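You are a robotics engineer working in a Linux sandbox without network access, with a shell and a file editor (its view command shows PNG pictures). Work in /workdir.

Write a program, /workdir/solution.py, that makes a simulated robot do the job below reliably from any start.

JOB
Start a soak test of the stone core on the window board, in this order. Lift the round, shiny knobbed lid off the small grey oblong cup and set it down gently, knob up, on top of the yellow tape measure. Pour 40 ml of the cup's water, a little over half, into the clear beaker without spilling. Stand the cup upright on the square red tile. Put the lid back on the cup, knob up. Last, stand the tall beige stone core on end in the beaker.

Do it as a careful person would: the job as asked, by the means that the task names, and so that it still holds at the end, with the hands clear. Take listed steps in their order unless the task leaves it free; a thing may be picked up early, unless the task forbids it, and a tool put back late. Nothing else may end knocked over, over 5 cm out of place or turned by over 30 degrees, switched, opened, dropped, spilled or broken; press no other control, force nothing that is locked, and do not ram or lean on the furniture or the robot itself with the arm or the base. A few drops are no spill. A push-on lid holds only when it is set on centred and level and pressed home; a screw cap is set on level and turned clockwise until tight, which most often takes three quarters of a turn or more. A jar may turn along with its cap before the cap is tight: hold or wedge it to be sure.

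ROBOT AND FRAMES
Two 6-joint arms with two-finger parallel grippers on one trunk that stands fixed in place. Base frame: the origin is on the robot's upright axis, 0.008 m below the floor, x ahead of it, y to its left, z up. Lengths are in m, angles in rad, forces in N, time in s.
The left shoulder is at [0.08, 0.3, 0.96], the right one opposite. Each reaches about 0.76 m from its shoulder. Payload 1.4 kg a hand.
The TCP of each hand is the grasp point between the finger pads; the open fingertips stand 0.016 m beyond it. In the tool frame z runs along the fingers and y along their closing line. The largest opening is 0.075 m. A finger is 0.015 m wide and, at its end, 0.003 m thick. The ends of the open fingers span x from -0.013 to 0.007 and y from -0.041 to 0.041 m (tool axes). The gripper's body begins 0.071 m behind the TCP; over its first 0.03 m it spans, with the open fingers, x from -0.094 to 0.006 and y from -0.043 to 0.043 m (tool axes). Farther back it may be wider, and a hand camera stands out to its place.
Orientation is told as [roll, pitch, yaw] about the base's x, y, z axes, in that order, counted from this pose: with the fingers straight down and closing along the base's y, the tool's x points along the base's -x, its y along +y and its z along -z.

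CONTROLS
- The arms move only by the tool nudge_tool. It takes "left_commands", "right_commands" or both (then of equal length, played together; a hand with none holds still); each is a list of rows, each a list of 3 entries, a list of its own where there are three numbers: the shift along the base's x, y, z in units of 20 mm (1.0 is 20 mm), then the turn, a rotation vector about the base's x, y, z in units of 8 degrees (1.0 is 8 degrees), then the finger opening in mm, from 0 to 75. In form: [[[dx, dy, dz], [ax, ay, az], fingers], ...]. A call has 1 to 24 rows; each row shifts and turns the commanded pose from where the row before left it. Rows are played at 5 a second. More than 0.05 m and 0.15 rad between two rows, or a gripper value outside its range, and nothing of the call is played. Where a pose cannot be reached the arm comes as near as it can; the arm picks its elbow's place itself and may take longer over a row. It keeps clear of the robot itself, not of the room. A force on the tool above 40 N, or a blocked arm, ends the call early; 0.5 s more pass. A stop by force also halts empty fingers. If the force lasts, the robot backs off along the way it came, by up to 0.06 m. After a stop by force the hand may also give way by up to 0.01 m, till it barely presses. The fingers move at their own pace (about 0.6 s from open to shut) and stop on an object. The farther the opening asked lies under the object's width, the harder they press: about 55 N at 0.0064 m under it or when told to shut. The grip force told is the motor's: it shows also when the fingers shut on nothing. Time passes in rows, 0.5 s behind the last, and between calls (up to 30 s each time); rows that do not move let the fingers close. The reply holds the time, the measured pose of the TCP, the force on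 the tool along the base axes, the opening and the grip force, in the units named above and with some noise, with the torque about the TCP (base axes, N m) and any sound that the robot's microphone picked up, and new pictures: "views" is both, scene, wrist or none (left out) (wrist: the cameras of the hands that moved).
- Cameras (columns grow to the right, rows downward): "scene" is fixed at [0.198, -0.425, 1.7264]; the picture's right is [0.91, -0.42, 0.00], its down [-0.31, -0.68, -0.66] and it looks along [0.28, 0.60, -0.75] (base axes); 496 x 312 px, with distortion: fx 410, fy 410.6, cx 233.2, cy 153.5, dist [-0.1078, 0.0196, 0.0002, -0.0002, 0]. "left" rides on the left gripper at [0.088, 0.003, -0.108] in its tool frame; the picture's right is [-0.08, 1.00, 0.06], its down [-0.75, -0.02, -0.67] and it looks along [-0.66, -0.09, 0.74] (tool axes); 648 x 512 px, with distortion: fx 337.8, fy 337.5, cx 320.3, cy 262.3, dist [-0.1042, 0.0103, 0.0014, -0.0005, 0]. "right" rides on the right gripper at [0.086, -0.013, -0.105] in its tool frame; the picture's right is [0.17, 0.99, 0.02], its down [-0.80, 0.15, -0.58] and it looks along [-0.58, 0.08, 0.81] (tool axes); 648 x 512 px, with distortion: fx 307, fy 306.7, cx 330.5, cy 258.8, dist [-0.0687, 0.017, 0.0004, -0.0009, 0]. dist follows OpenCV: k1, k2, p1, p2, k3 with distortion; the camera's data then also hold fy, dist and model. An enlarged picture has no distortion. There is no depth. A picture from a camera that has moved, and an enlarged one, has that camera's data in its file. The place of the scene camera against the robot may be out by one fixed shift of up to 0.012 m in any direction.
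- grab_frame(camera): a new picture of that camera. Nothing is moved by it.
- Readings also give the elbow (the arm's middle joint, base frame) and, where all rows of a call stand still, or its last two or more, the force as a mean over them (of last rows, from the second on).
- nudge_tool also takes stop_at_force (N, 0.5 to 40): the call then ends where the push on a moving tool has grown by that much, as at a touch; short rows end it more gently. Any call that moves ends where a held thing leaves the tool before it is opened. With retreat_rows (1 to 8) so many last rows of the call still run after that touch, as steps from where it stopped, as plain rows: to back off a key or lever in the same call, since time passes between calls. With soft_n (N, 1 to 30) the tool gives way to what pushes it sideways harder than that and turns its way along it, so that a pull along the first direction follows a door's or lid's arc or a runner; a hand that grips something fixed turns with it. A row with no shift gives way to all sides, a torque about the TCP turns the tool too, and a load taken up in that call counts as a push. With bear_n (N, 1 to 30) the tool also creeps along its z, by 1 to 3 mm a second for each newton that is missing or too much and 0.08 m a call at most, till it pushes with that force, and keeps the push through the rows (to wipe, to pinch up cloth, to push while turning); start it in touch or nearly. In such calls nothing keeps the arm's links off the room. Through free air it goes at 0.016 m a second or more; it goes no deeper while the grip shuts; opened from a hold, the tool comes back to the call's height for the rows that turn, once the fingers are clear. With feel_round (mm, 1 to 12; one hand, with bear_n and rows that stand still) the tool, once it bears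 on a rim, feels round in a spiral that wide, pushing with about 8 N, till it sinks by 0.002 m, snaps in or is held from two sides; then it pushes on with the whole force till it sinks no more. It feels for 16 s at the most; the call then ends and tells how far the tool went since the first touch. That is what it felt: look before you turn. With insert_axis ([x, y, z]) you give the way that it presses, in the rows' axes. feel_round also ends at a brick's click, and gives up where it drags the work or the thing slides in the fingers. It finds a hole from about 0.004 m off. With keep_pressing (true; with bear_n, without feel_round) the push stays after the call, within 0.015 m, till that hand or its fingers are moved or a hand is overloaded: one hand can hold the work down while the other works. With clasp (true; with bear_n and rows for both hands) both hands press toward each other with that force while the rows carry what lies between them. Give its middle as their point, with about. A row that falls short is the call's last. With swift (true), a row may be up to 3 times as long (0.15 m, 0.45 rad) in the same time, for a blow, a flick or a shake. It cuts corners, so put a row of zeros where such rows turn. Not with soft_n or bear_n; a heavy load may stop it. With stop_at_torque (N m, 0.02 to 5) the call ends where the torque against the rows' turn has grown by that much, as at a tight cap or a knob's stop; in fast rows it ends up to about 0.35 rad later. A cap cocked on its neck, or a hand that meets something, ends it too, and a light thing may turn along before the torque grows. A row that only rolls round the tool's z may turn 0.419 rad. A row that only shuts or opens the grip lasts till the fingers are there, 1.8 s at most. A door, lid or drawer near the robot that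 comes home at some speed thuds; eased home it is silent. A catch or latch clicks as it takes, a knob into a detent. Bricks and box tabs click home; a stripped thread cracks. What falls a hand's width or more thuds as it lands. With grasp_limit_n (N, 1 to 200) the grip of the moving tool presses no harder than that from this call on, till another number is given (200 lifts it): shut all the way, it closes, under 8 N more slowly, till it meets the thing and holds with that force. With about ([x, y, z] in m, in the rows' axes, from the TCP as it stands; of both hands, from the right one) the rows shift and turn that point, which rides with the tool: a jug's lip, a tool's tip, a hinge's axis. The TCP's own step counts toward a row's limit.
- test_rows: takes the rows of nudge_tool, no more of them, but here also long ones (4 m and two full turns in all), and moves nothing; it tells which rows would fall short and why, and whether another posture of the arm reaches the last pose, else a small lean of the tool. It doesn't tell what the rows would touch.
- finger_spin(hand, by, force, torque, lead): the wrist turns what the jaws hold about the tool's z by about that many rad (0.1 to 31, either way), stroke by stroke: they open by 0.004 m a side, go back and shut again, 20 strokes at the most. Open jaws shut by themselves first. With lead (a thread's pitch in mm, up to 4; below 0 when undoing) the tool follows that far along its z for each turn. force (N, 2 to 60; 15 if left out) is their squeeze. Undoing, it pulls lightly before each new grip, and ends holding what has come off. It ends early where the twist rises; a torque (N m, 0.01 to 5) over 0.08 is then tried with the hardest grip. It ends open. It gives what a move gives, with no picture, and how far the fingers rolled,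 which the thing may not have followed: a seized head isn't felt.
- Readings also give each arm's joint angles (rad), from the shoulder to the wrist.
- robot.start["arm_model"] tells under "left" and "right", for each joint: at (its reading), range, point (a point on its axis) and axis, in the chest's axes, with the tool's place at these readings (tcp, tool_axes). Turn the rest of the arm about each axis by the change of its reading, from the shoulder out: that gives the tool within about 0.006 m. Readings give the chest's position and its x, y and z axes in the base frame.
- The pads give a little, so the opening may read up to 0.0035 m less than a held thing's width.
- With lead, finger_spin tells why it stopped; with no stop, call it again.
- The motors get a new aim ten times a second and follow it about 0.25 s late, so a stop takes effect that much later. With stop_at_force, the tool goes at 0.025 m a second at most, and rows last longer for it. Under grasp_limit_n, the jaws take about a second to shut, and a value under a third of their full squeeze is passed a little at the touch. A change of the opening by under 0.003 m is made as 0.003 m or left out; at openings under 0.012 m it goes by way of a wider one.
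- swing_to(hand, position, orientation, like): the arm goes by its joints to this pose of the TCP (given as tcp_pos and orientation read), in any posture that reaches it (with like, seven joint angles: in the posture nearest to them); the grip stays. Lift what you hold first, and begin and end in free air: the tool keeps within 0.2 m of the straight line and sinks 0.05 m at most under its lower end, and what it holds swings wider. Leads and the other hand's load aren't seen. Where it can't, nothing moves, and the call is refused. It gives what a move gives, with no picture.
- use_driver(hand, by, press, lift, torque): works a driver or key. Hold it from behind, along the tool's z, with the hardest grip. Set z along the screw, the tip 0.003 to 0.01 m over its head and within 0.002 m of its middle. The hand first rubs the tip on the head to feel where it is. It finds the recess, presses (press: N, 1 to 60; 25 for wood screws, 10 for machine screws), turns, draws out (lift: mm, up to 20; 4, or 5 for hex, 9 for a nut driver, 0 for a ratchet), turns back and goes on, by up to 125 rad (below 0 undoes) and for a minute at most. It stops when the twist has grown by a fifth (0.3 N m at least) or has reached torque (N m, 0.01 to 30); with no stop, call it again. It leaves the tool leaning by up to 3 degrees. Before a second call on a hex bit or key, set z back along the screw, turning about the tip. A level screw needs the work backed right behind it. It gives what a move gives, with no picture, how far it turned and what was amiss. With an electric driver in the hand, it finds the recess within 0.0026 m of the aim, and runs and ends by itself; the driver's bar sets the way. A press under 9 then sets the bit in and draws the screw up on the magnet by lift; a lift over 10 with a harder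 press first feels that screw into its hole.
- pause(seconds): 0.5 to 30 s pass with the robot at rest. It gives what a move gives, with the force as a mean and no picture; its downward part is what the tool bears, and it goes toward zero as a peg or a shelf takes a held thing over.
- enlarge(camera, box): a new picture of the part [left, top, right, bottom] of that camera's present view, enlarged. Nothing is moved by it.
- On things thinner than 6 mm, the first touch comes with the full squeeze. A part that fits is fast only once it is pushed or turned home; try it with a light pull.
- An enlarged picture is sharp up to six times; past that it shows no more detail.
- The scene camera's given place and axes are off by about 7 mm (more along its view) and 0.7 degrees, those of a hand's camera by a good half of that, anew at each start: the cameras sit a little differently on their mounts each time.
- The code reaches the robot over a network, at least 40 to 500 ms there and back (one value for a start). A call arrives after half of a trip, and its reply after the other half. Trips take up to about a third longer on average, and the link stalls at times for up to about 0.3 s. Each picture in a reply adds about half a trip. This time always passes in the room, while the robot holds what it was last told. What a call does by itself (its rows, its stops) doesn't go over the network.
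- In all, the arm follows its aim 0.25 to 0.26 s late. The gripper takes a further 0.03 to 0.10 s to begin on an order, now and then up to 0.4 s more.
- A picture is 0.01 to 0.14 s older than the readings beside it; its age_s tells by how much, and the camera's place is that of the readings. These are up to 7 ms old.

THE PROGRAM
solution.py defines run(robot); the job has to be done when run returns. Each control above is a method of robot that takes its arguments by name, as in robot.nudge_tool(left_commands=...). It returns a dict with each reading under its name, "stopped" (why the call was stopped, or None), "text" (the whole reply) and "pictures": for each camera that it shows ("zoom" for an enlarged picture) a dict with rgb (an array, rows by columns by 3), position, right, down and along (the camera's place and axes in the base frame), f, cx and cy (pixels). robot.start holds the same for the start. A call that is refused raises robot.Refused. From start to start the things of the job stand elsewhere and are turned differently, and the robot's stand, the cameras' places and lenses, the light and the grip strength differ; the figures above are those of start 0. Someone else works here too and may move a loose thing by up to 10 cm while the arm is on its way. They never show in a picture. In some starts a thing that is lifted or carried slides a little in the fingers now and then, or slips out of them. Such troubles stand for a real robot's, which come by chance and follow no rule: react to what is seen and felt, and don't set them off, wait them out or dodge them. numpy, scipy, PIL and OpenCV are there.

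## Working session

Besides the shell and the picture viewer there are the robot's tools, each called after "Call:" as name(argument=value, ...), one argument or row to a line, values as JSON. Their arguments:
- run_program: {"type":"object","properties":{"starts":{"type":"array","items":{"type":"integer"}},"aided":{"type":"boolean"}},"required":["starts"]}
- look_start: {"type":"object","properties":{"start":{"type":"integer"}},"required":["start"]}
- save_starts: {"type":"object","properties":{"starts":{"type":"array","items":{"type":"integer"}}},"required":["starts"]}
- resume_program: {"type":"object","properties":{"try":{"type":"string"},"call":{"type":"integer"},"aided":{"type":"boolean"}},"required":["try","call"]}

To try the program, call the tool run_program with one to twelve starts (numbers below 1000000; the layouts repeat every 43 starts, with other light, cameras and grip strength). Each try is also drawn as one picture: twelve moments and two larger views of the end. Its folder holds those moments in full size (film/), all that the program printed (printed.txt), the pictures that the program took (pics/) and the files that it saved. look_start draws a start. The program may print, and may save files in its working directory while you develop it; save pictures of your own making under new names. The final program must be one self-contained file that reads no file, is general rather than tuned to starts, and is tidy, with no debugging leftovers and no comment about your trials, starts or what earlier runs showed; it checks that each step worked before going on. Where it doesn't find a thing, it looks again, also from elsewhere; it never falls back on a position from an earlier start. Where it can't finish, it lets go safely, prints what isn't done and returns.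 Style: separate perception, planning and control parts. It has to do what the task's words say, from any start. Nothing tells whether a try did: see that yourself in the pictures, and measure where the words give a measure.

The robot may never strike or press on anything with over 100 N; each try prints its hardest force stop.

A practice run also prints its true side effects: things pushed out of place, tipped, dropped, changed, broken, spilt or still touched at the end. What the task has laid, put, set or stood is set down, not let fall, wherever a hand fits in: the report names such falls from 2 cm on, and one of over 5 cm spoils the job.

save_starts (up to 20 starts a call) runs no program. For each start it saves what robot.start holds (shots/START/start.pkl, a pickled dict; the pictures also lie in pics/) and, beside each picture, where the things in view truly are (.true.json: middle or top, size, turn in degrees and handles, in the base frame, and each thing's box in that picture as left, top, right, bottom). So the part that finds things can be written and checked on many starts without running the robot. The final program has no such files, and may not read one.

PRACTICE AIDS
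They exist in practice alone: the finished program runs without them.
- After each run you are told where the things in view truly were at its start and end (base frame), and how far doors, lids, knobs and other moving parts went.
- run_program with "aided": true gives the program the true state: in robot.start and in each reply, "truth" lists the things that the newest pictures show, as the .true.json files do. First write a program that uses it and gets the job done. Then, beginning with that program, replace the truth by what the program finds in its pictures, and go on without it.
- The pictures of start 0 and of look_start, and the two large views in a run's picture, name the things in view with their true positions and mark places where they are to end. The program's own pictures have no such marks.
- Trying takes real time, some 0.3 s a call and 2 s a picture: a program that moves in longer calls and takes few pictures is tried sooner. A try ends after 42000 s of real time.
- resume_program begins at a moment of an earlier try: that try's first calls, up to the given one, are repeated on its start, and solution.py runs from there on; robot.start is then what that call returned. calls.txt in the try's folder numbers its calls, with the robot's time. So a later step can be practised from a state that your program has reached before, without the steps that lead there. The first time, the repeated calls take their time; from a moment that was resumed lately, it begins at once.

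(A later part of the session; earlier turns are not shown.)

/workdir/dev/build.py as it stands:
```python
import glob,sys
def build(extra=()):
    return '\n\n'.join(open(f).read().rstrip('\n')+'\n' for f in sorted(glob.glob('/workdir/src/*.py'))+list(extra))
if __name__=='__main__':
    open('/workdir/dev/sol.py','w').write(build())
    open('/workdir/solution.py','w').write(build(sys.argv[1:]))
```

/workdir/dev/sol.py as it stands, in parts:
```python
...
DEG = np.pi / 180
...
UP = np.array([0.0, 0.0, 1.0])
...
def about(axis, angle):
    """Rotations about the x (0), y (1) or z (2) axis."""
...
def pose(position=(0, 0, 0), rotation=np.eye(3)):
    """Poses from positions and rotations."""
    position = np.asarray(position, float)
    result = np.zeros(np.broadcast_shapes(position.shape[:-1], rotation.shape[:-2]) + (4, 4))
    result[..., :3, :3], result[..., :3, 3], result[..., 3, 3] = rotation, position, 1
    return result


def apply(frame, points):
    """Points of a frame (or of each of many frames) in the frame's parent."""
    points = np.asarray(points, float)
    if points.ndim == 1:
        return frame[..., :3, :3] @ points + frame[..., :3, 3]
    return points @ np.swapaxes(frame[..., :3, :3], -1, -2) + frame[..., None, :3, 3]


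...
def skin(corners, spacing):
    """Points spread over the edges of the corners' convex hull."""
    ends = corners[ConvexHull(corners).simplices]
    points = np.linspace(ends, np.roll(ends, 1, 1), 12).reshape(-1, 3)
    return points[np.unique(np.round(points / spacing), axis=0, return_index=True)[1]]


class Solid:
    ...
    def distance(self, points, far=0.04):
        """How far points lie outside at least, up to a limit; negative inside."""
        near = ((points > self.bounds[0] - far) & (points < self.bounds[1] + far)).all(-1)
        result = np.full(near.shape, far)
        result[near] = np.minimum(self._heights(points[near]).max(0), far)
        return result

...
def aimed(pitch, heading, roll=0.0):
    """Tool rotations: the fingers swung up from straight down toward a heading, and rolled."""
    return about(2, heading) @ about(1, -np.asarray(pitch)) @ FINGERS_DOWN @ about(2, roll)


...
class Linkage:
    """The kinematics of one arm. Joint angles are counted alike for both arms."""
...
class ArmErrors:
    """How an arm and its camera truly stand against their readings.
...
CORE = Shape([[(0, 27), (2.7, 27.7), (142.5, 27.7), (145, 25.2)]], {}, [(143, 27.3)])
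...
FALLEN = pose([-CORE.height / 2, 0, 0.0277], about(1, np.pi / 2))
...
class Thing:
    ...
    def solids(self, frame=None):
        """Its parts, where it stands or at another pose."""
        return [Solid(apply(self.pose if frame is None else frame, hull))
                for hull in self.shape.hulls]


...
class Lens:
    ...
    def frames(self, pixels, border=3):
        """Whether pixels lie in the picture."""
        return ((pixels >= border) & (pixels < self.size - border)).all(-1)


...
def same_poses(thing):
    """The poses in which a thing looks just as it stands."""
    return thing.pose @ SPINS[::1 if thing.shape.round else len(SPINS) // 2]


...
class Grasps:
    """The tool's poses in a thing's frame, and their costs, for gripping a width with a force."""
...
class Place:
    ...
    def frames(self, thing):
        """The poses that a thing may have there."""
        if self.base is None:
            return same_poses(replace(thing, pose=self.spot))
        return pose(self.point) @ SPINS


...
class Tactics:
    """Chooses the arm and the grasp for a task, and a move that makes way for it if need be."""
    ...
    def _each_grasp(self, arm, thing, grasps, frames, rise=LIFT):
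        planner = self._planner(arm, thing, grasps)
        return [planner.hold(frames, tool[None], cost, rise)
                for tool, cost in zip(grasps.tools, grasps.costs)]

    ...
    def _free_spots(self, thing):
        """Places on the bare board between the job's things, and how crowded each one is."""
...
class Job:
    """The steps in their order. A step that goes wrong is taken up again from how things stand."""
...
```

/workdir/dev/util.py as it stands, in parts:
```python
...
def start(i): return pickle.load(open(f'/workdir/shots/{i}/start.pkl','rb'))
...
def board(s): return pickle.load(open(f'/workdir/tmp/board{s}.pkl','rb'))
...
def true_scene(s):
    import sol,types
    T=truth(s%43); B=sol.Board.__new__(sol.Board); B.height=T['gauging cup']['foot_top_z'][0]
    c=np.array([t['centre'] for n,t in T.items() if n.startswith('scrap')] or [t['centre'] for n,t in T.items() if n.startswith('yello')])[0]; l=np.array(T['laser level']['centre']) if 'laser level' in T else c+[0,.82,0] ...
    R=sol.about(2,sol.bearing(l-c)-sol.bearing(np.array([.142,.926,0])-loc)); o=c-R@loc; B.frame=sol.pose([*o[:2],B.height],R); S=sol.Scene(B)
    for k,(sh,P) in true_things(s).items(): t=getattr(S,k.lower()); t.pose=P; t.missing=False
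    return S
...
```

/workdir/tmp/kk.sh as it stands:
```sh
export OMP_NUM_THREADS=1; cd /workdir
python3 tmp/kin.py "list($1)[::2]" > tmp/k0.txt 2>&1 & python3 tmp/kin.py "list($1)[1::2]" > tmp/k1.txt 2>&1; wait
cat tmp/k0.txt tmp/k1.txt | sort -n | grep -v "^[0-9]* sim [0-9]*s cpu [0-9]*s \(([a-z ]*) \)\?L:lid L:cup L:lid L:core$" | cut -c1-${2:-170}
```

```bash
cd /workdir && cat src/90_job*; cat tmp/k0.txt tmp/k1.txt | sort -n | cut -c1-110
```

```text
# ======================================================================================
# The job
# ======================================================================================

def station(x, y, z, pitch, heading, roll=0):
    """A tool pose, with its angles in degrees."""
    return pose([x, y, z], aimed(pitch * DEG, heading * DEG, roll * DEG))


# Where the hands rest, and the poses from which each first looks over the board.
RESTS = {"left": station(0.23, 0.43, 1.06, 25, 41), "right": station(0.2, -0.45, 1.06, 25, -51)}
TOURS = {
    "left": [station(0.30, 0.30, 1.08, 25, -5, -10), station(0.34, 0.18, 1.07, 30, -65, -60),
             station(0.39, 0.26, 1.17, 40, -5, -80), station(0.30, 0.20, 1.07, 30, 20, -30),
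             station(0.25, 0.13, 1.14, 35, -25, -20), station(0.37, 0.09, 1.08, 40, 20, 70),
             station(0.30, 0.28, 1.07, 30, 40, 70), station(0.38, 0.04, 1.08, 30, -40, 80)],
    "right": [station(0.22, -0.16, 1.1, 28, 45), station(0.34, -0.02, 1.1, 30, 25, -40),
              station(0.33, 0.0, 1.15, 36, 60, 10), station(0.36, -0.08, 1.09, 30, 75, 60)]}


@dataclass
class Water:
    """The cup's water at first and now; None where it has yet to be measured."""
    full: float = None
    left: float = None


class Job:
    """The steps in their order. A step that goes wrong is taken up again from how things stand."""

    TRIES = 8
    SHORTFALL = 3 * ML

    def __init__(self, robot):
        self.left, self.right = self.hands = [Hand(robot, side) for side in ("left", "right")]
        self.hand, self.scene, self.water = self.left, None, Water()
        self.mishaps = (Trouble, robot.Refused, ValueError)

    def run(self):
        steps = [(self.survey, "find the things"),
                 (self.lid_aside, "set the lid on the tape measure"),
                 (self.dose, "pour 40 ml into the beaker and stand the cup on the tile"),
                 (self.lid_back, "put the lid back on the cup"),
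                 (self.core_in, "stand the core in the beaker"),
                 (self.confirm, "check that all still stands in its place")]
        while steps and self.attempt(steps[0][0]):
            print("Done:", steps.pop(0)[1])
        self.attempt(self.withdraw)
        for _, words in steps:
            print("NOT done:", words)

    def attempt(self, step):
        for _ in range(self.TRIES):
            try:
                step()
                return True
            except self.mishaps as trouble:
                print("Trouble:", trouble)
                remedies = {BadGrip: self.set_aside, NoPlan: self.look_over}
                with suppress(*self.mishaps):
                    remedies.get(type(trouble), self.hand.back_off)()
        return False

    def survey(self):
        """Bring the hands up clear of the board, and look over it with the left one."""
        self.right.fold(RESTS["right"])
        if self.left.aim[2, 3] < 1:
            self.left.move(station(0.29, 0.3, 1.06, 18, 0), BRISK)
        views = self.tour(self.left)
        self.scene = self.left.scene = Scene(Board(views, 0.85))
        self.left.aim = self.left.tool
        self.scene.discover(views)
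        for view in views[::3]:
            self.scene.board.align(view, self.scene.screens())
        self.search()

    def lid_aside(self):
        self.bring(self.scene.lid, Place(self.scene.tape))

    def dose(self):
        """Pour, stand the cup on the tile, and check by the water that is left in it."""
        water = self.water
        pour = water.full is None or water.left is not None
        self.bring(self.scene.cup, Place(self.scene.tile), pour)
        water.left = self.measure_water()
        print(f"Poured {(water.full - water.left) / ML:.1f} ml of {water.full / ML:.1f} ml.")
        if water.full - water.left < DOSE - self.SHORTFALL:
            raise Trouble("too little water was poured")

    def lid_back(self):
        self.bring(self.scene.lid, Place(self.scene.cup))

    def core_in(self):
        self.bring(self.scene.core, Place(self.scene.beaker, inside=True))

    def confirm(self):
        """Look at the cup once more, and put right what has been moved meanwhile."""
        cup, on_tile = self.scene.cup, Place(self.scene.tile)
        self.search()
        if not self.hand.held:
            self.use(self.left)
            self.hand.inspect(cup, self.hand.aim)
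        if not on_tile.holds(cup):
            self.lid_aside()
            self.bring(cup, on_tile)
        self.lid_back()
        self.core_in()

    def bring(self, thing, place, pour=False):
        """Move a thing to its place, after any moves that have to make way for that."""
        self.search()
        for _ in range(4):
            if self.hand.held is not thing:
                self.set_aside()
                if place.holds(thing) and not pour:
                    return
                move = Tactics(self.scene, self.hands).next_move(thing, place, pour)
                if move.place is place and pour and self.water.full is None:
                    self.water.full = self.water.left = self.measure_water(1.3 * DOSE)
                self.use(move.arm)
                self.hand.take(move)
                if move.place is not place:
                    self.hand.put(move.place)
                    continue
            if pour:
                if self.water.full is None or self.hand.grasps is not GRASPS[CUP][0]:
                    raise BadGrip("the cup wasn't taken up for pouring")
                self.hand.pour(self.water, self.water.full - DOSE)
            self.hand.put(place)
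            return
        raise Trouble(f"the {thing.name} can't be got at")

    def measure_water(self, least=0.0):
        """The water in the cup, as this hand sees it, or else the other one."""
        with suppress(NoOutlook):
            return self.hand.measure_water(least)
        self.use(self.right if self.hand is self.left else self.left)
        return self.hand.measure_water(least)

    def set_aside(self):
        """Set down what the hand holds, on a free spot."""
        if self.hand.held:
            self.hand.put(Tactics(self.scene, self.hands).parking(self.hand))

    def use(self, hand):
        """Let the other hand rest, and get this one ready."""
        if hand is not self.hand:
            self.rest()
            self.hand = hand
        if hand.scene is None:
            views = self.tour(hand)
            screens = self.scene.screens()
            if not any(self.scene.board.align(view, screens, 80) for view in views):
                raise Trouble(f"the {hand.side} hand's camera doesn't show the board")
            for reach, view in product((25, 8), views):
                self.scene.board.align(view, screens, reach)
            hand.scene, hand.aim = self.scene, hand.tool

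    @staticmethod
    def tour(hand):
        views, hand.opening = [], WIDE_OPEN
        for goal in TOURS[hand.side]:
            hand.swing(goal)
            views.append(hand.picture())
        calibrate_mount(views)
        return views

    def look_over(self):
        """Look at each thing once more."""
        self.use(self.left)
        for thing in self.scene.things:
            with suppress(Trouble):
                self.hand.inspect(thing, self.hand.aim)

    def search(self):
        """Look for missing things: at their last place, and then ever farther from it."""
        board = self.scene.board
        spots = apply(board.frame, np.column_stack(grid(0.13, np.arange(0.2, 0.8, 0.11), 0)))
        for thing in self.scene.things:
            if thing.missing:
                self.use(self.hand if self.hand.held else self.left)
                nearest_first = spots[np.argsort(norm(spots - thing.foot, axis=1))]
                self.hand.search(thing, [[*thing.foot[:2], board.height], *nearest_first])

    def rest(self):
        if self.hand.scene:
            self.hand.go(RESTS[self.hand.side])
        else:
            self.hand.swing(RESTS[self.hand.side])

    def withdraw(self):
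        """Empty the hand and get it clear; failing that, take things to be where last seen."""
        try:
            self.set_aside()
            self.rest()
        except Trouble:
            for thing in self.scene.things if self.scene else []:
                thing.missing = False
            raise


def run(robot):
    Job(robot).run()
0 False cpu 3s yaw 20 at [130 348] Trouble: no hand can bring the core to its place Trouble: no hand can bring
1 True cpu 1s yaw 80 at [129 201] L:core L:core
2 True cpu 1s yaw -56 at [ 92 214] R:core L:core
3 False cpu 3s yaw 14 at [102 202] Trouble: no hand can bring the core to its place Trouble: no hand can bring
4 False cpu 4s yaw 79 at [135 336] Trouble: no hand can bring the core to its place Trouble: no hand can bring
5 False cpu 4s yaw -38 at [ 98 167] Trouble: no hand can bring the core to its place Trouble: no hand can brin
6 False cpu 3s yaw 6 at [173 164] Trouble: no hand can bring the core to its place Trouble: no hand can bring 
7 False cpu 3s yaw -49 at [166 313] Trouble: no hand can bring the core to its place Trouble: no hand can brin
8 False cpu 3s yaw -13 at [135 216] Trouble: no hand can bring the core to its place Trouble: no hand can brin
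9 True cpu 1s yaw 66 at [170 202] R:core risk1.3(o8 11mm) L:core
10 True cpu 1s yaw 82 at [123 315] L:core L:core
11 False cpu 3s yaw 21 at [177 194] Trouble: no hand can bring the core to its place Trouble: no hand can brin
12 False cpu 3s yaw -57 at [188 230] Trouble: no hand can bring the core to its place Trouble: no hand can bri
13 False cpu 3s yaw -75 at [173 321] Trouble: no hand can bring the core to its place Trouble: no hand can bri
14 False cpu 3s yaw 59 at [177 330] Trouble: no hand can bring the core to its place Trouble: no hand can brin
15 False cpu 3s yaw 39 at [143 231] Trouble: no hand can bring the core to its place Trouble: no hand can brin
16 False cpu 3s yaw 54 at [134 368] Trouble: no hand can bring the core to its place Trouble: no hand can brin
17 False cpu 3s yaw -23 at [111 270] Trouble: no hand can bring the core to its place Trouble: no hand can bri
18 False cpu 3s yaw -67 at [171 309] Trouble: no hand can bring the core to its place Trouble: no hand can bri
19 False cpu 1s yaw 7 at [ 88 179] R:core !limit -0.05 bring/put/move/follow [ 0.99  0.29  2.67 -1.58  0.76 -0
20 False cpu 3s yaw -35 at [113 155] Trouble: no hand can bring the core to its place Trouble: no hand can bri
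21 False cpu 3s yaw 31 at [136 242] Trouble: no hand can bring the core to its place Trouble: no hand can brin
22 True cpu 1s yaw -56 at [ 82 184] R:core L:core
23 False cpu 3s yaw -53 at [122 286] Trouble: no hand can bring the core to its place Trouble: no hand can bri
24 False cpu 3s yaw 18 at [ 88 225] Trouble: no hand can bring the core to its place Trouble: no hand can brin
25 False cpu 4s yaw -39 at [176 217] Trouble: no hand can bring the core to its place Trouble: no hand can bri
26 False cpu 4s yaw 24 at [ 96 224] Trouble: no hand can bring the core to its place Trouble: no hand can brin
27 False cpu 1s yaw 71 at [ 71 133] R:core Trouble: there is no clear way for the hand Trouble: the hand has n
28 False cpu 4s yaw -84 at [ 38 157] Trouble: no hand can bring the core to its place Trouble: no hand can bri
29 False cpu 3s yaw -80 at [199 323] Trouble: no hand can bring the core to its place Trouble: no hand can bri
30 False cpu 4s yaw -47 at [184 170] Trouble: no hand can bring the core to its place Trouble: no hand can bri
31 True cpu 1s yaw -35 at [132 335] R:core L:core
32 False cpu 4s yaw -7 at [158 191] Trouble: no hand can bring the core to its place Trouble: no hand can brin
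33 False cpu 4s yaw 4 at [165 172] Trouble: no hand can bring the core to its place Trouble: no hand can bring
34 False cpu 3s yaw 27 at [161 250] Trouble: no hand can bring the core to its place Trouble: no hand can brin
35 True cpu 2s yaw 80 at [ 98 131] R:core risk0.9(o12 17mm) L:core
36 False cpu 3s yaw -64 at [171 188] Trouble: no hand can bring the core to its place Trouble: no hand can bri
37 True cpu 2s yaw -78 at [ 61 202] R:core risk1.2(o9 22mm) L:core
38 False cpu 4s yaw -2 at [149 273] Trouble: no hand can bring the core to its place Trouble: no hand can brin
39 False cpu 4s yaw -40 at [146 177] Trouble: no hand can bring the core to its place Trouble: no hand can bri
```

```bash
cd /workdir && cat > tmp/kin3.py <<'E'
import sys,time,types; sys.path.insert(0,'/workdir/dev')
from util import *; import sol; from sol import *
ArmErrors.true_tool=lambda s,p:p.tool
PI=np.arange(30,151,10)
print(' '*30,PI)
for s in eval(sys.argv[1]):
    S=true_scene(s%33); rng=np.random.default_rng(s)
    S.cup.pose=pose(S.tile.top); S.lid.pose=pose(S.cup.top)
    while True:
        yaw=rng.uniform(-90,90); P=pose(S.core.foot+np.r_[rng.uniform(-.15,.15,2),0],about(2,yaw*DEG))@FALLEN; X=apply(P,skin(CORE.corners,.01)); B=apply(inv(S.board.frame),X)
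        if B[:,0].min()>0 and B[:,0].max()<.255 and (B[:,1]-.45*B[:,0]).min()>0 and min(x.distance(X).min() for o in S.things if o is not S.core for x in o.solids())>.003: break
    S.core.pose=P
    J=Job(types.SimpleNamespace(start=start(s%33),pause=lambda seconds:0,Refused=KeyError))
    T=Tactics(S,J.hands); out=[]
    for arm in J.hands:
      for h in (.075,.1):
        g=Grasps(pose(h*UP,aimed(PI*DEG,0)),0*PI,.056,60)
        takes=np.array([t.cost for t in T._each_grasp(arm,S.core,g,same_poses(S.core))])
        puts=np.min([[t.cost for t in T._each_grasp(arm,S.core,g,p.frames(S.core))] for p,_ in T._free_spots(S.core)[:5]],0)
        out.append(''.join('.tpB'[int(np.isfinite(a))+2*int(np.isfinite(b))] for a,b in zip(takes,puts)))
    print('%2d yaw %3d at %s'%(s,yaw,np.int32(B.mean(0)[:2]*1000)),*out,flush=True)
E
export OMP_NUM_THREADS=1; (python3 tmp/kin3.py "range(0,40,2)" > tmp/k0.txt 2>&1 &  python3 tmp/kin3.py "range(1,40,2)" > tmp/k1.txt 2>&1; wait); cat tmp/k0.txt tmp/k1.txt | sort -k3 -n; python3 - <<'E'
import sys; sys.path.insert(0,'/workdir/dev')
from util import *; from sol import *
print(Linkage(start(0),'left').limits.round(2)); print(true_scene(0).board.frame.round(3))
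E
```

```text
28 yaw -84 at [ 38 157] ..ppppp....t. ..ppppp...... ..pppppp..... ..pppppp.....
29 yaw -80 at [199 323] ..ppp........ ..pppp....... ............. .....p.......
37 yaw -78 at [ 61 202] ppppp.tttt... pppppp.ttt... .ppppBt...... .ppppBB......
13 yaw -75 at [173 321] ppppp..t..tt. pppppp....tt. ..ppppp...... ...pppp......
18 yaw -67 at [171 309] pppppp....tt. pppppp....tt. ..ppp........ ..ppppp......
36 yaw -64 at [171 188] ppppppp...... ppppppp...... .pppppp...... .pppppp......
12 yaw -57 at [188 230] .pppppp...... .pppppp...... ppppppp...... ppppppp......
 2 yaw -56 at [ 92 214] ppppp.pttttt. ppppppp.tttt. pppppBBtt.... ppppppBtt.t..
22 yaw -56 at [ 82 184] ppppppp...tt. ppppppp...tt. ppppppBttttt. pppppppttttt.
23 yaw -53 at [122 286] pppppp....tt. ppppppp...... ............. .............
 7 yaw -49 at [166 313] ppppp..t.ttt. pppppp...ttt. .pppppp...... .pppppp......
30 yaw -47 at [184 170] ppppppp....t. ppppppp....t. ppppppp...tt. ppppppp...tt.
39 yaw -40 at [146 177] ..pppppp..... ..pppppp..... ppppppp...tt. ppppppp...tt.
25 yaw -39 at [176 217] pppppp....tt. ppppppp....t. pppppp....tt. pppppp....tt.
 5 yaw -38 at [ 98 167] ppppppp..ttt. ppppppp...tt. pppppppttttt. ppppppp.tttt.
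20 yaw -35 at [113 155] ppppppp...tt. ppppppp...tt. ppppppp.tttt. ppppppp...tt.
31 yaw -35 at [132 335] ppppppp.tttt. ppppppp..ttt. ppppppBttttt. pppppppttttt.
17 yaw -23 at [111 270] .pppppp...tt. .pppppp....t. ppppppp..tttt ppppppp..ttt.
 8 yaw -13 at [135 216] ppppppp..ttt. ppppppp..ttt. ppppppp..ttt. ppppppp..ttt.
32 yaw  -7 at [158 191] pppppp....tt. pppppp.....t. ppppppp.tttt. ppppppp..ttt.
38 yaw  -2 at [149 273] ppppppp..ttt. ppppppp..ttt. ppppppp.tttt. ppppppp..ttt.
33 yaw   4 at [165 172] ppppppp...... ppppppp...... ppppppp..ttt. ppppppp..ttt.
 6 yaw   6 at [173 164] ..pppppp..... ...ppppp..... ppppppp...tt. ppppppp....t.
19 yaw   7 at [ 88 179] ppppppp...ttt ppppppp...ttt ppppp.Btttttt ppppppptttttt
 3 yaw  14 at [102 202] ppppppp...ttt ppppppp...tt. ppppppptttttt ppppppp.tttt.
24 yaw  18 at [ 88 225] ppppppp...ttt ppppppp...ttt ppppppp.ttttt ppppppp.tttt.
 0 yaw  20 at [130 348] ppppppp...tt. ppppppp...tt. ppppppp..ttt. ppppppp...tt.
11 yaw  21 at [177 194] ..pppppp..... ..pppppp..... .pppppp....t. .pppppp......
26 yaw  24 at [ 96 224] pppppppt.tttt pppppppt.ttt. ppppppptttttt pppppppttttt.
34 yaw  27 at [161 250] ppppppp...tt. ppppppp...tt. ppppppp..ttt. ppppppp...tt.
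21 yaw  31 at [136 242] pppppppttttt. ppppppp.tttt. ppppppp.tttt. ppppppp.tttt.
15 yaw  39 at [143 231] ppppppp...tt. ppppppp...tt. ppppppp.tttt. ppppppp..ttt.
                               [ 30  40  50  60  70  80  90 100 110 120 130 140 150]
                               [ 30  40  50  60  70  80  90 100 110 120 130 140 150]
16 yaw  54 at [134 368] ppppppp.tttt. ppppppp.tttt. .pppppp....t. .pppppp....t.
14 yaw  59 at [177 330] ppppppp...... ppppppp...... ppppppp...tt. ppppppp...tt.
 9 yaw  66 at [170 202] ppppppp...... ppppppp...... ppppp..t..... pppppp.......
27 yaw  71 at [ 71 133] pppppp....... ppppppp...... ppppptttt.... pppppBtt.....
 4 yaw  79 at [135 336] ppppp.tt..... pppppp.tt.... pppppp....tt. ppppppp...tt.
 1 yaw  80 at [129 201] pppppBp...... pppppBp...... pppppppt..... ppppppp......
35 yaw  80 at [ 98 131] ppppppp...... ppppppp...... pppppBp...... pppppBB......
10 yaw  82 at [123 315] pppppBtt..... pppppp....... pppppp...ttt. ppppppp...tt.
[[-3.02 -1.54  0.03 -1.54 -1.54 -2.06]
 [ 2.58  2.06  3.05  1.54  1.54  2.06]]
[[ 0.994  0.112  0.     0.339]
 [-0.112  0.994  0.    -0.33 ]
 [ 0.     0.     1.     0.873]
 [ 0.     0.     0.     1.   ]]
```

```bash
cd /workdir && python3 dev/build.py dev/spy.py && time bash tmp/kk.sh "range(33)"; cat dev/spy.py; cat tmp/p1.py tmp/s1.py tmp/i5.py
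```

```text
0 sim 220s cpu 8s L:lid R:cup L:cup L:lid L:core
1 sim 214s cpu 8s L:lid R:cup L:cup L:lid L:core
3 sim 197s cpu 9s L:lid L:cup* L:cup L:lid L:core
5 sim 220s cpu 8s L:lid R:cup L:cup L:lid L:core
6 sim 254s cpu 8s L:lid R:cup L:cup L:lid R:core L:core
8 sim 212s cpu 8s L:lid R:cup L:cup L:lid L:core
11 sim 258s cpu 7s L:lid R:cup L:cup L:lid R:core L:core
13 sim 192s cpu 9s L:lid L:core risk0.7(o6 29mm) L:cup L:lid L:core
17 sim 214s cpu 8s L:lid R:cup L:cup L:lid L:core
23 sim 216s cpu 8s L:lid R:cup* L:cup L:lid L:core
26 sim 190s cpu 9s L:lid L:cup* L:cup L:lid L:core
28 sim 219s cpu 9s L:lid R:cup L:cup L:lid L:core
29 sim 205s cpu 6s R:lid L:cup L:lid R:core
32 sim 216s cpu 9s L:lid R:cup L:cup L:lid L:core
import pickle as _pk, time as _tm, traceback as _tb
cv2.setNumThreads(1)
np.set_printoptions(precision=1,suppress=True,linewidth=220)
_LOG=open('trace.txt','w'); _REC=open('rec.pkl','wb'); _ST=dict(n=0,t=0,pic=0,truth={},job=None)
def _say(*a): print('[%d %.0fs]'%(_ST['n'],_ST['t']),*a,file=_LOG,flush=True)
class _Spy:
    def __init__(s,robot): s.robot=robot; s.start=robot.start; s.Refused=robot.Refused; _pk.dump(('start',{},dict(robot.start)),_REC)
    def __getattr__(s,name):
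        def call(**k):
            r=getattr(s.robot,name)(**k); _ST['n']+=1; _ST['t']=r.get('time_s',_ST['t']); _pk.dump((name,k,dict(r)),_REC); _REC.flush()
            for t in r.get('truth') or []:
                o=_ST['truth'].get(t['name']); _ST['truth'][t['name']]=t; j=_ST['job']
                held=[_N[h.held.name] for h in j.hands if h.held]
                if o and not o.get('held') and t['name'] not in held and norm(np.subtract(t['centre'],o['centre']))>.004: _say('!! TRUE MOVE',t['name'],o['centre'],t['centre'],t.get('tilt'))
                t['held']=t['name'] in held
            if r.get('stopped'): _say('!! STOPPED',r['stopped'],[l for l in r['text'].split('\n') if not l.startswith(('left','right','chest'))])
            elif 'leant' in r.get('text','') or 'out of reach' in r.get('text','') or 'sound' in r.get('text',''): _say('!! TEXT',[l for l in r['text'].split('\n') if not l.startswith(('left','right','chest'))])
            return r
        return call
_N={'lid':'plug','cup':'gauging cup','tape measure':'tape measure','core':'stone core','beaker':'test beaker','tile':'lifted quarry tile'}
def _wrap(cls,name,after):
    f=getattr(cls,name)
    def g(self,*a,**k):
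        r=f(self,*a,**k); after(self,r,*a,**k); return r
    setattr(cls,name,g)
def _announce(cls,name):
    f=getattr(cls,name)
    def g(self,*a,**k):
        _say('>>',getattr(self,'side',''),name,*[getattr(x,'thing',x).name for x in a if isinstance(x,(Thing,Move))],'cpu %.0f'%_tm.process_time())
        try: return f(self,*a,**k)
        except Trouble as e: _say('!! TROUBLE in',name,e); raise
    setattr(cls,name,g)
for _n in 'take put pour measure_water inspect back_off let_go'.split(): _announce(Hand,_n)
def _sent(self,r,c,**k):
    e=step_between(self.aim,self.tool); q=self.errors.nominal.inverse(self.command)[0]
    _say('   mv',self.side[0],len(c),'at',np.int32(self.aim[:3,3]*1000),'err',e[:3]*1000,e[3:]/DEG,'open %.1f'%(1000*self.posture.opening))
    _pk.dump(('joints',dict(side=self.side,n=len(c),cmd=q,read=self.posture.joints,way=self.way,trim=self.trim,load=self.load,t=_ST['t']),{}),_REC)
_wrap(Arm,'_send',_sent)
_FITS=[]
_wrap(OutlineFitter,'fit',lambda self,r,frame:_FITS.append((self.outline,r,frame)))
def _looked(self,seen):
    o=[]
    H=[x for x in _FITS if self.held and x[0]==self.held.shape.outline]
    if len(H)>1: b=max(H,key=lambda x:x[1].merit); _FITS[:len(H)]=[H[0]]+[(b[0],b[1],H[0][2])]*(b is not H[0])
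    for ol,f,fr in _FITS:
        for t in self.scene.things:
            if ol==t.shape.outline and f.shown>.2: o.append('%s%s %d/%d %s%s'%('H:' if t is self.held else '+' if t in seen else '?' if t.missing else '.',t.name[:4],100*f.shown,100*f.support,(f.pose-fr)[:3,3]*1000,step_between(fr,f.pose)[3:]/DEG if t is self.held else ''))
    _FITS.clear(); _say('   look',*o)
    if _ST['truth']:
        o=[]
        for t in seen+[self.held]*bool(self.held):
            T=_ST['truth'].get(_N[t.name])
            if T: o.append('%s %s%s'%(t.name[:4],np.int32(np.round(((t.foot+t.top)/2-T['centre'])*1000)),' tilt %.1f/%d'%(lean(t.pose)/DEG,T['tilt']) if t is self.held else ''))
        _say('     vs truth',*o)
_wrap(Hand,'look',_looked)
_al=Board.align
def _align(self,view,*a):
    t=view.tool; ok=_al(self,view,*a); e=step_between(t,view.tool)
    if not ok or norm(e[:3])>.0007: _say('     align',ok,e[:3]*1000,e[3:]/DEG)
    return ok
Board.align=_align
_wrap(Tactics,'next_move',lambda self,m,*a:_say('== move',m.arm.side,m.thing.name,'to',m.place.base.name if m.place.base else 'spot','pitch %.0f cost %.1f'%(180-lean(m.hold.grasp)/DEG,m.cost)))
_wrap(Hand,'measure_water',lambda self,v,*a:_say('== water %.1f'%(v/ML)))
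def run(robot):
    try:
        _ST['job']=j=Job(_Spy(robot)); j.run()
    except Exception: _say(_tb.format_exc()); print(_tb.format_exc()[-500:])
    _say('end cpu %.0f'%_tm.process_time())
import sys,pickle,glob; sys.path.insert(0,'/workdir/dev')
from util import *; from sol import *
import re
np.set_printoptions(precision=1,suppress=True,linewidth=200)
for d in sorted(sum([glob.glob('runs/%03d_*'%n) for n in eval(sys.argv[1])],[])):
    L=open(d+'/trace.txt').read().split('\n'); W=[l.split()[-1] for l in L if '== water' in l]
    for i,l in enumerate(L):
        if re.search(r'mv . 24 ',l) and any('pour' in x for x in L[i-22:i]) and any(re.search(r'tilt [45]\d',x) for x in L[i-8:i]):
            T=[x for x in L[i-8:i] if 'vs truth' in x][-1]; t=lambda x:int(re.search(r' (\d+)s\]',x).group(1))
            print(d[5:],W,re.search(r'tilt \S+',T).group(0),'dt',t(l)-t(L[i-1]),'settles',sum('mv' in x for x in L[L.index(T):i]),'before',[x for x in L[:i] if ' mv ' in x][-1].split('err')[1][:-10],'after',l.split('err')[1][:-10])
"""dump seat() and update() samples by replaying runs with their own code: tmp/ups{n}_{s}.pkl"""
import sys,types,importlib; sys.path.insert(0,'/workdir/dev')
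from util import *
from copy import deepcopy,copy
cv2.setNumThreads(1)
n=int(sys.argv[1])
for s in eval(sys.argv[2]):
    src=open(f'runs/{n:03d}_start{s}/solution.py').read(); sol=types.ModuleType('sol'); sys.modules['sol']=sol
    exec(src.split('import pickle as _pk')[0],sol.__dict__)
    if 'def _dry' in src: exec('def _dry'+src.split('def _dry')[1],sol.__dict__)
    sol._say=lambda *a:None; sol.print=lambda *a:None
    st=sol.seat; up=sol.Scene.update; ups=[]; G=[None]
    def seat_(v,t,g):
        r=st(v,t,g); G[0]=(g,r); return r
    def update(self,v,held=None):
        state=lambda:{t.name:(t.pose.copy(),t.missing) for t in self.things}
        before=state(); r=up(self,v,held); w=copy(v); w.__dict__.pop('tones',None)
        ups.append(dict(n=R.n,view=deepcopy(w),held=held and held.name,grip=held and G[0],before=before,after=state(),truth=deepcopy(R.truth))); return r
    sol.seat=seat_; sol.Scene.update=update; R=Replay(n,s); J=sol.Job(R)
    try: J.run()
    except (StopIteration,AssertionError) as e: print('ended',repr(e))
    print(s,R.n,len(ups)); pickle.dump((J.scene.board,J.scene.tape.shape.size,ups),open(f'tmp/ups{n}_{s}.pkl','wb'))
import sys; sys.path.insert(0,'/workdir/dev')
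from util import *; from sol import *
best={}
for name,S,u in samples(sys.argv[1]):
    v=u['view']; b=S.beaker
    if norm(S.core.foot-b.foot)<.015 and not u['held']:
        P=apply(b.pose,ring(.02,.04)); sh=v.sees(P).mean(); d=norm(v.eye-b.foot)
        if sh>.6 and (name not in best or d<best[name][0]): best[name]=(d,v,b,u['n'])
ims=[]
def level(V):
    return brentq(lambda h:np.pi*h*((.0351+.0135*h)**2-.0277**2)-V,0,.08)+.0026
for name,(d,v,b,n) in best.items():
    a=bearing(v.eye-b.foot)+np.r_[np.linspace(-.15,.15,8),np.linspace(1,1.2,5),np.linspace(-1,-1.2,5)]
    P=np.vstack([b.foot+np.c_[.036*np.cos(a),.036*np.sin(a),0*a+level(V*ML)] for V in(0,30,40,50)]+[b.foot+ring(.03,.04,count=4)])
    im=crop(v,P,520,14); cv2.putText(im,'%s %d'%(name,n),(3,20),0,.7,(255,255,0),2); ims.append(im)
sheet(ims,3,'tmp/a.png')
real	2m6.818s
user	3m29.052s
sys	0m26.715s
```

Call:
run_program(
  starts=[45,46,48,50,51,52,54,69],
  aided=true,
)

```text
start 45: the simulator could not run this start; take another

start 46: the simulator could not run this start; take another

start 48: the simulator could not run this start; take another

start 50: the simulator could not run this start; take another

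start 51: the simulator could not run this start; take another

start 52: the simulator could not run this start; take another

start 54: the simulator could not run this start; take another

start 69: the simulator could not run this start; take another
```

```bash
cd /workdir; ls -d runs/02* | tail -12; df -h . /tmp | cat; free -m; du -sh runs tmp; for d in runs/022_*; do echo $d; ls $d | head; tail -2 $d/trace.txt | cut -c1-150; done; ps aux --sort=-rss | head -5 | cut -c1-160
```

```text
runs/020_start21
runs/020_start22
runs/020_start24
runs/020_start57
runs/021_start21
runs/021_start25
runs/021_start28
runs/021_start30
runs/021_start31
runs/021_start56
runs/021_start62
runs/021_start66
Filesystem      Size  Used Avail Use% Mounted on
/dev/vda        252G  8.3G   73G  11% /
/dev/vda        252G  8.3G   73G  11% /
               total        used        free      shared  buff/cache   available
Mem:            3984         318        3542          13         355        3666
Swap:              0           0           0
4.6G	runs
2.2G	tmp
runs/022_*
USER       PID %CPU %MEM    VSZ   RSS TTY      STAT START   TIME COMMAND
root         1  0.2  0.3  67468 14432 ?        S<Ll 12:09   1:31 /process_api --firecracker-init --addr 0.0.0.0:2024 --max-ws-buffer-size 32768 --block-local-co
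agent      452  0.0  0.1   6220  5176 ?        Ss   12:09   0:00 bash /dev/fd/3
agent     9391  0.0  0.1   7112  4212 ?        R    21:15   0:00 ps aux --sort=-rssls: cannot access 'runs/022_*': No such file or directory
tail: cannot open 'runs/022_*/trace.txt' for reading: No such file or directory
```

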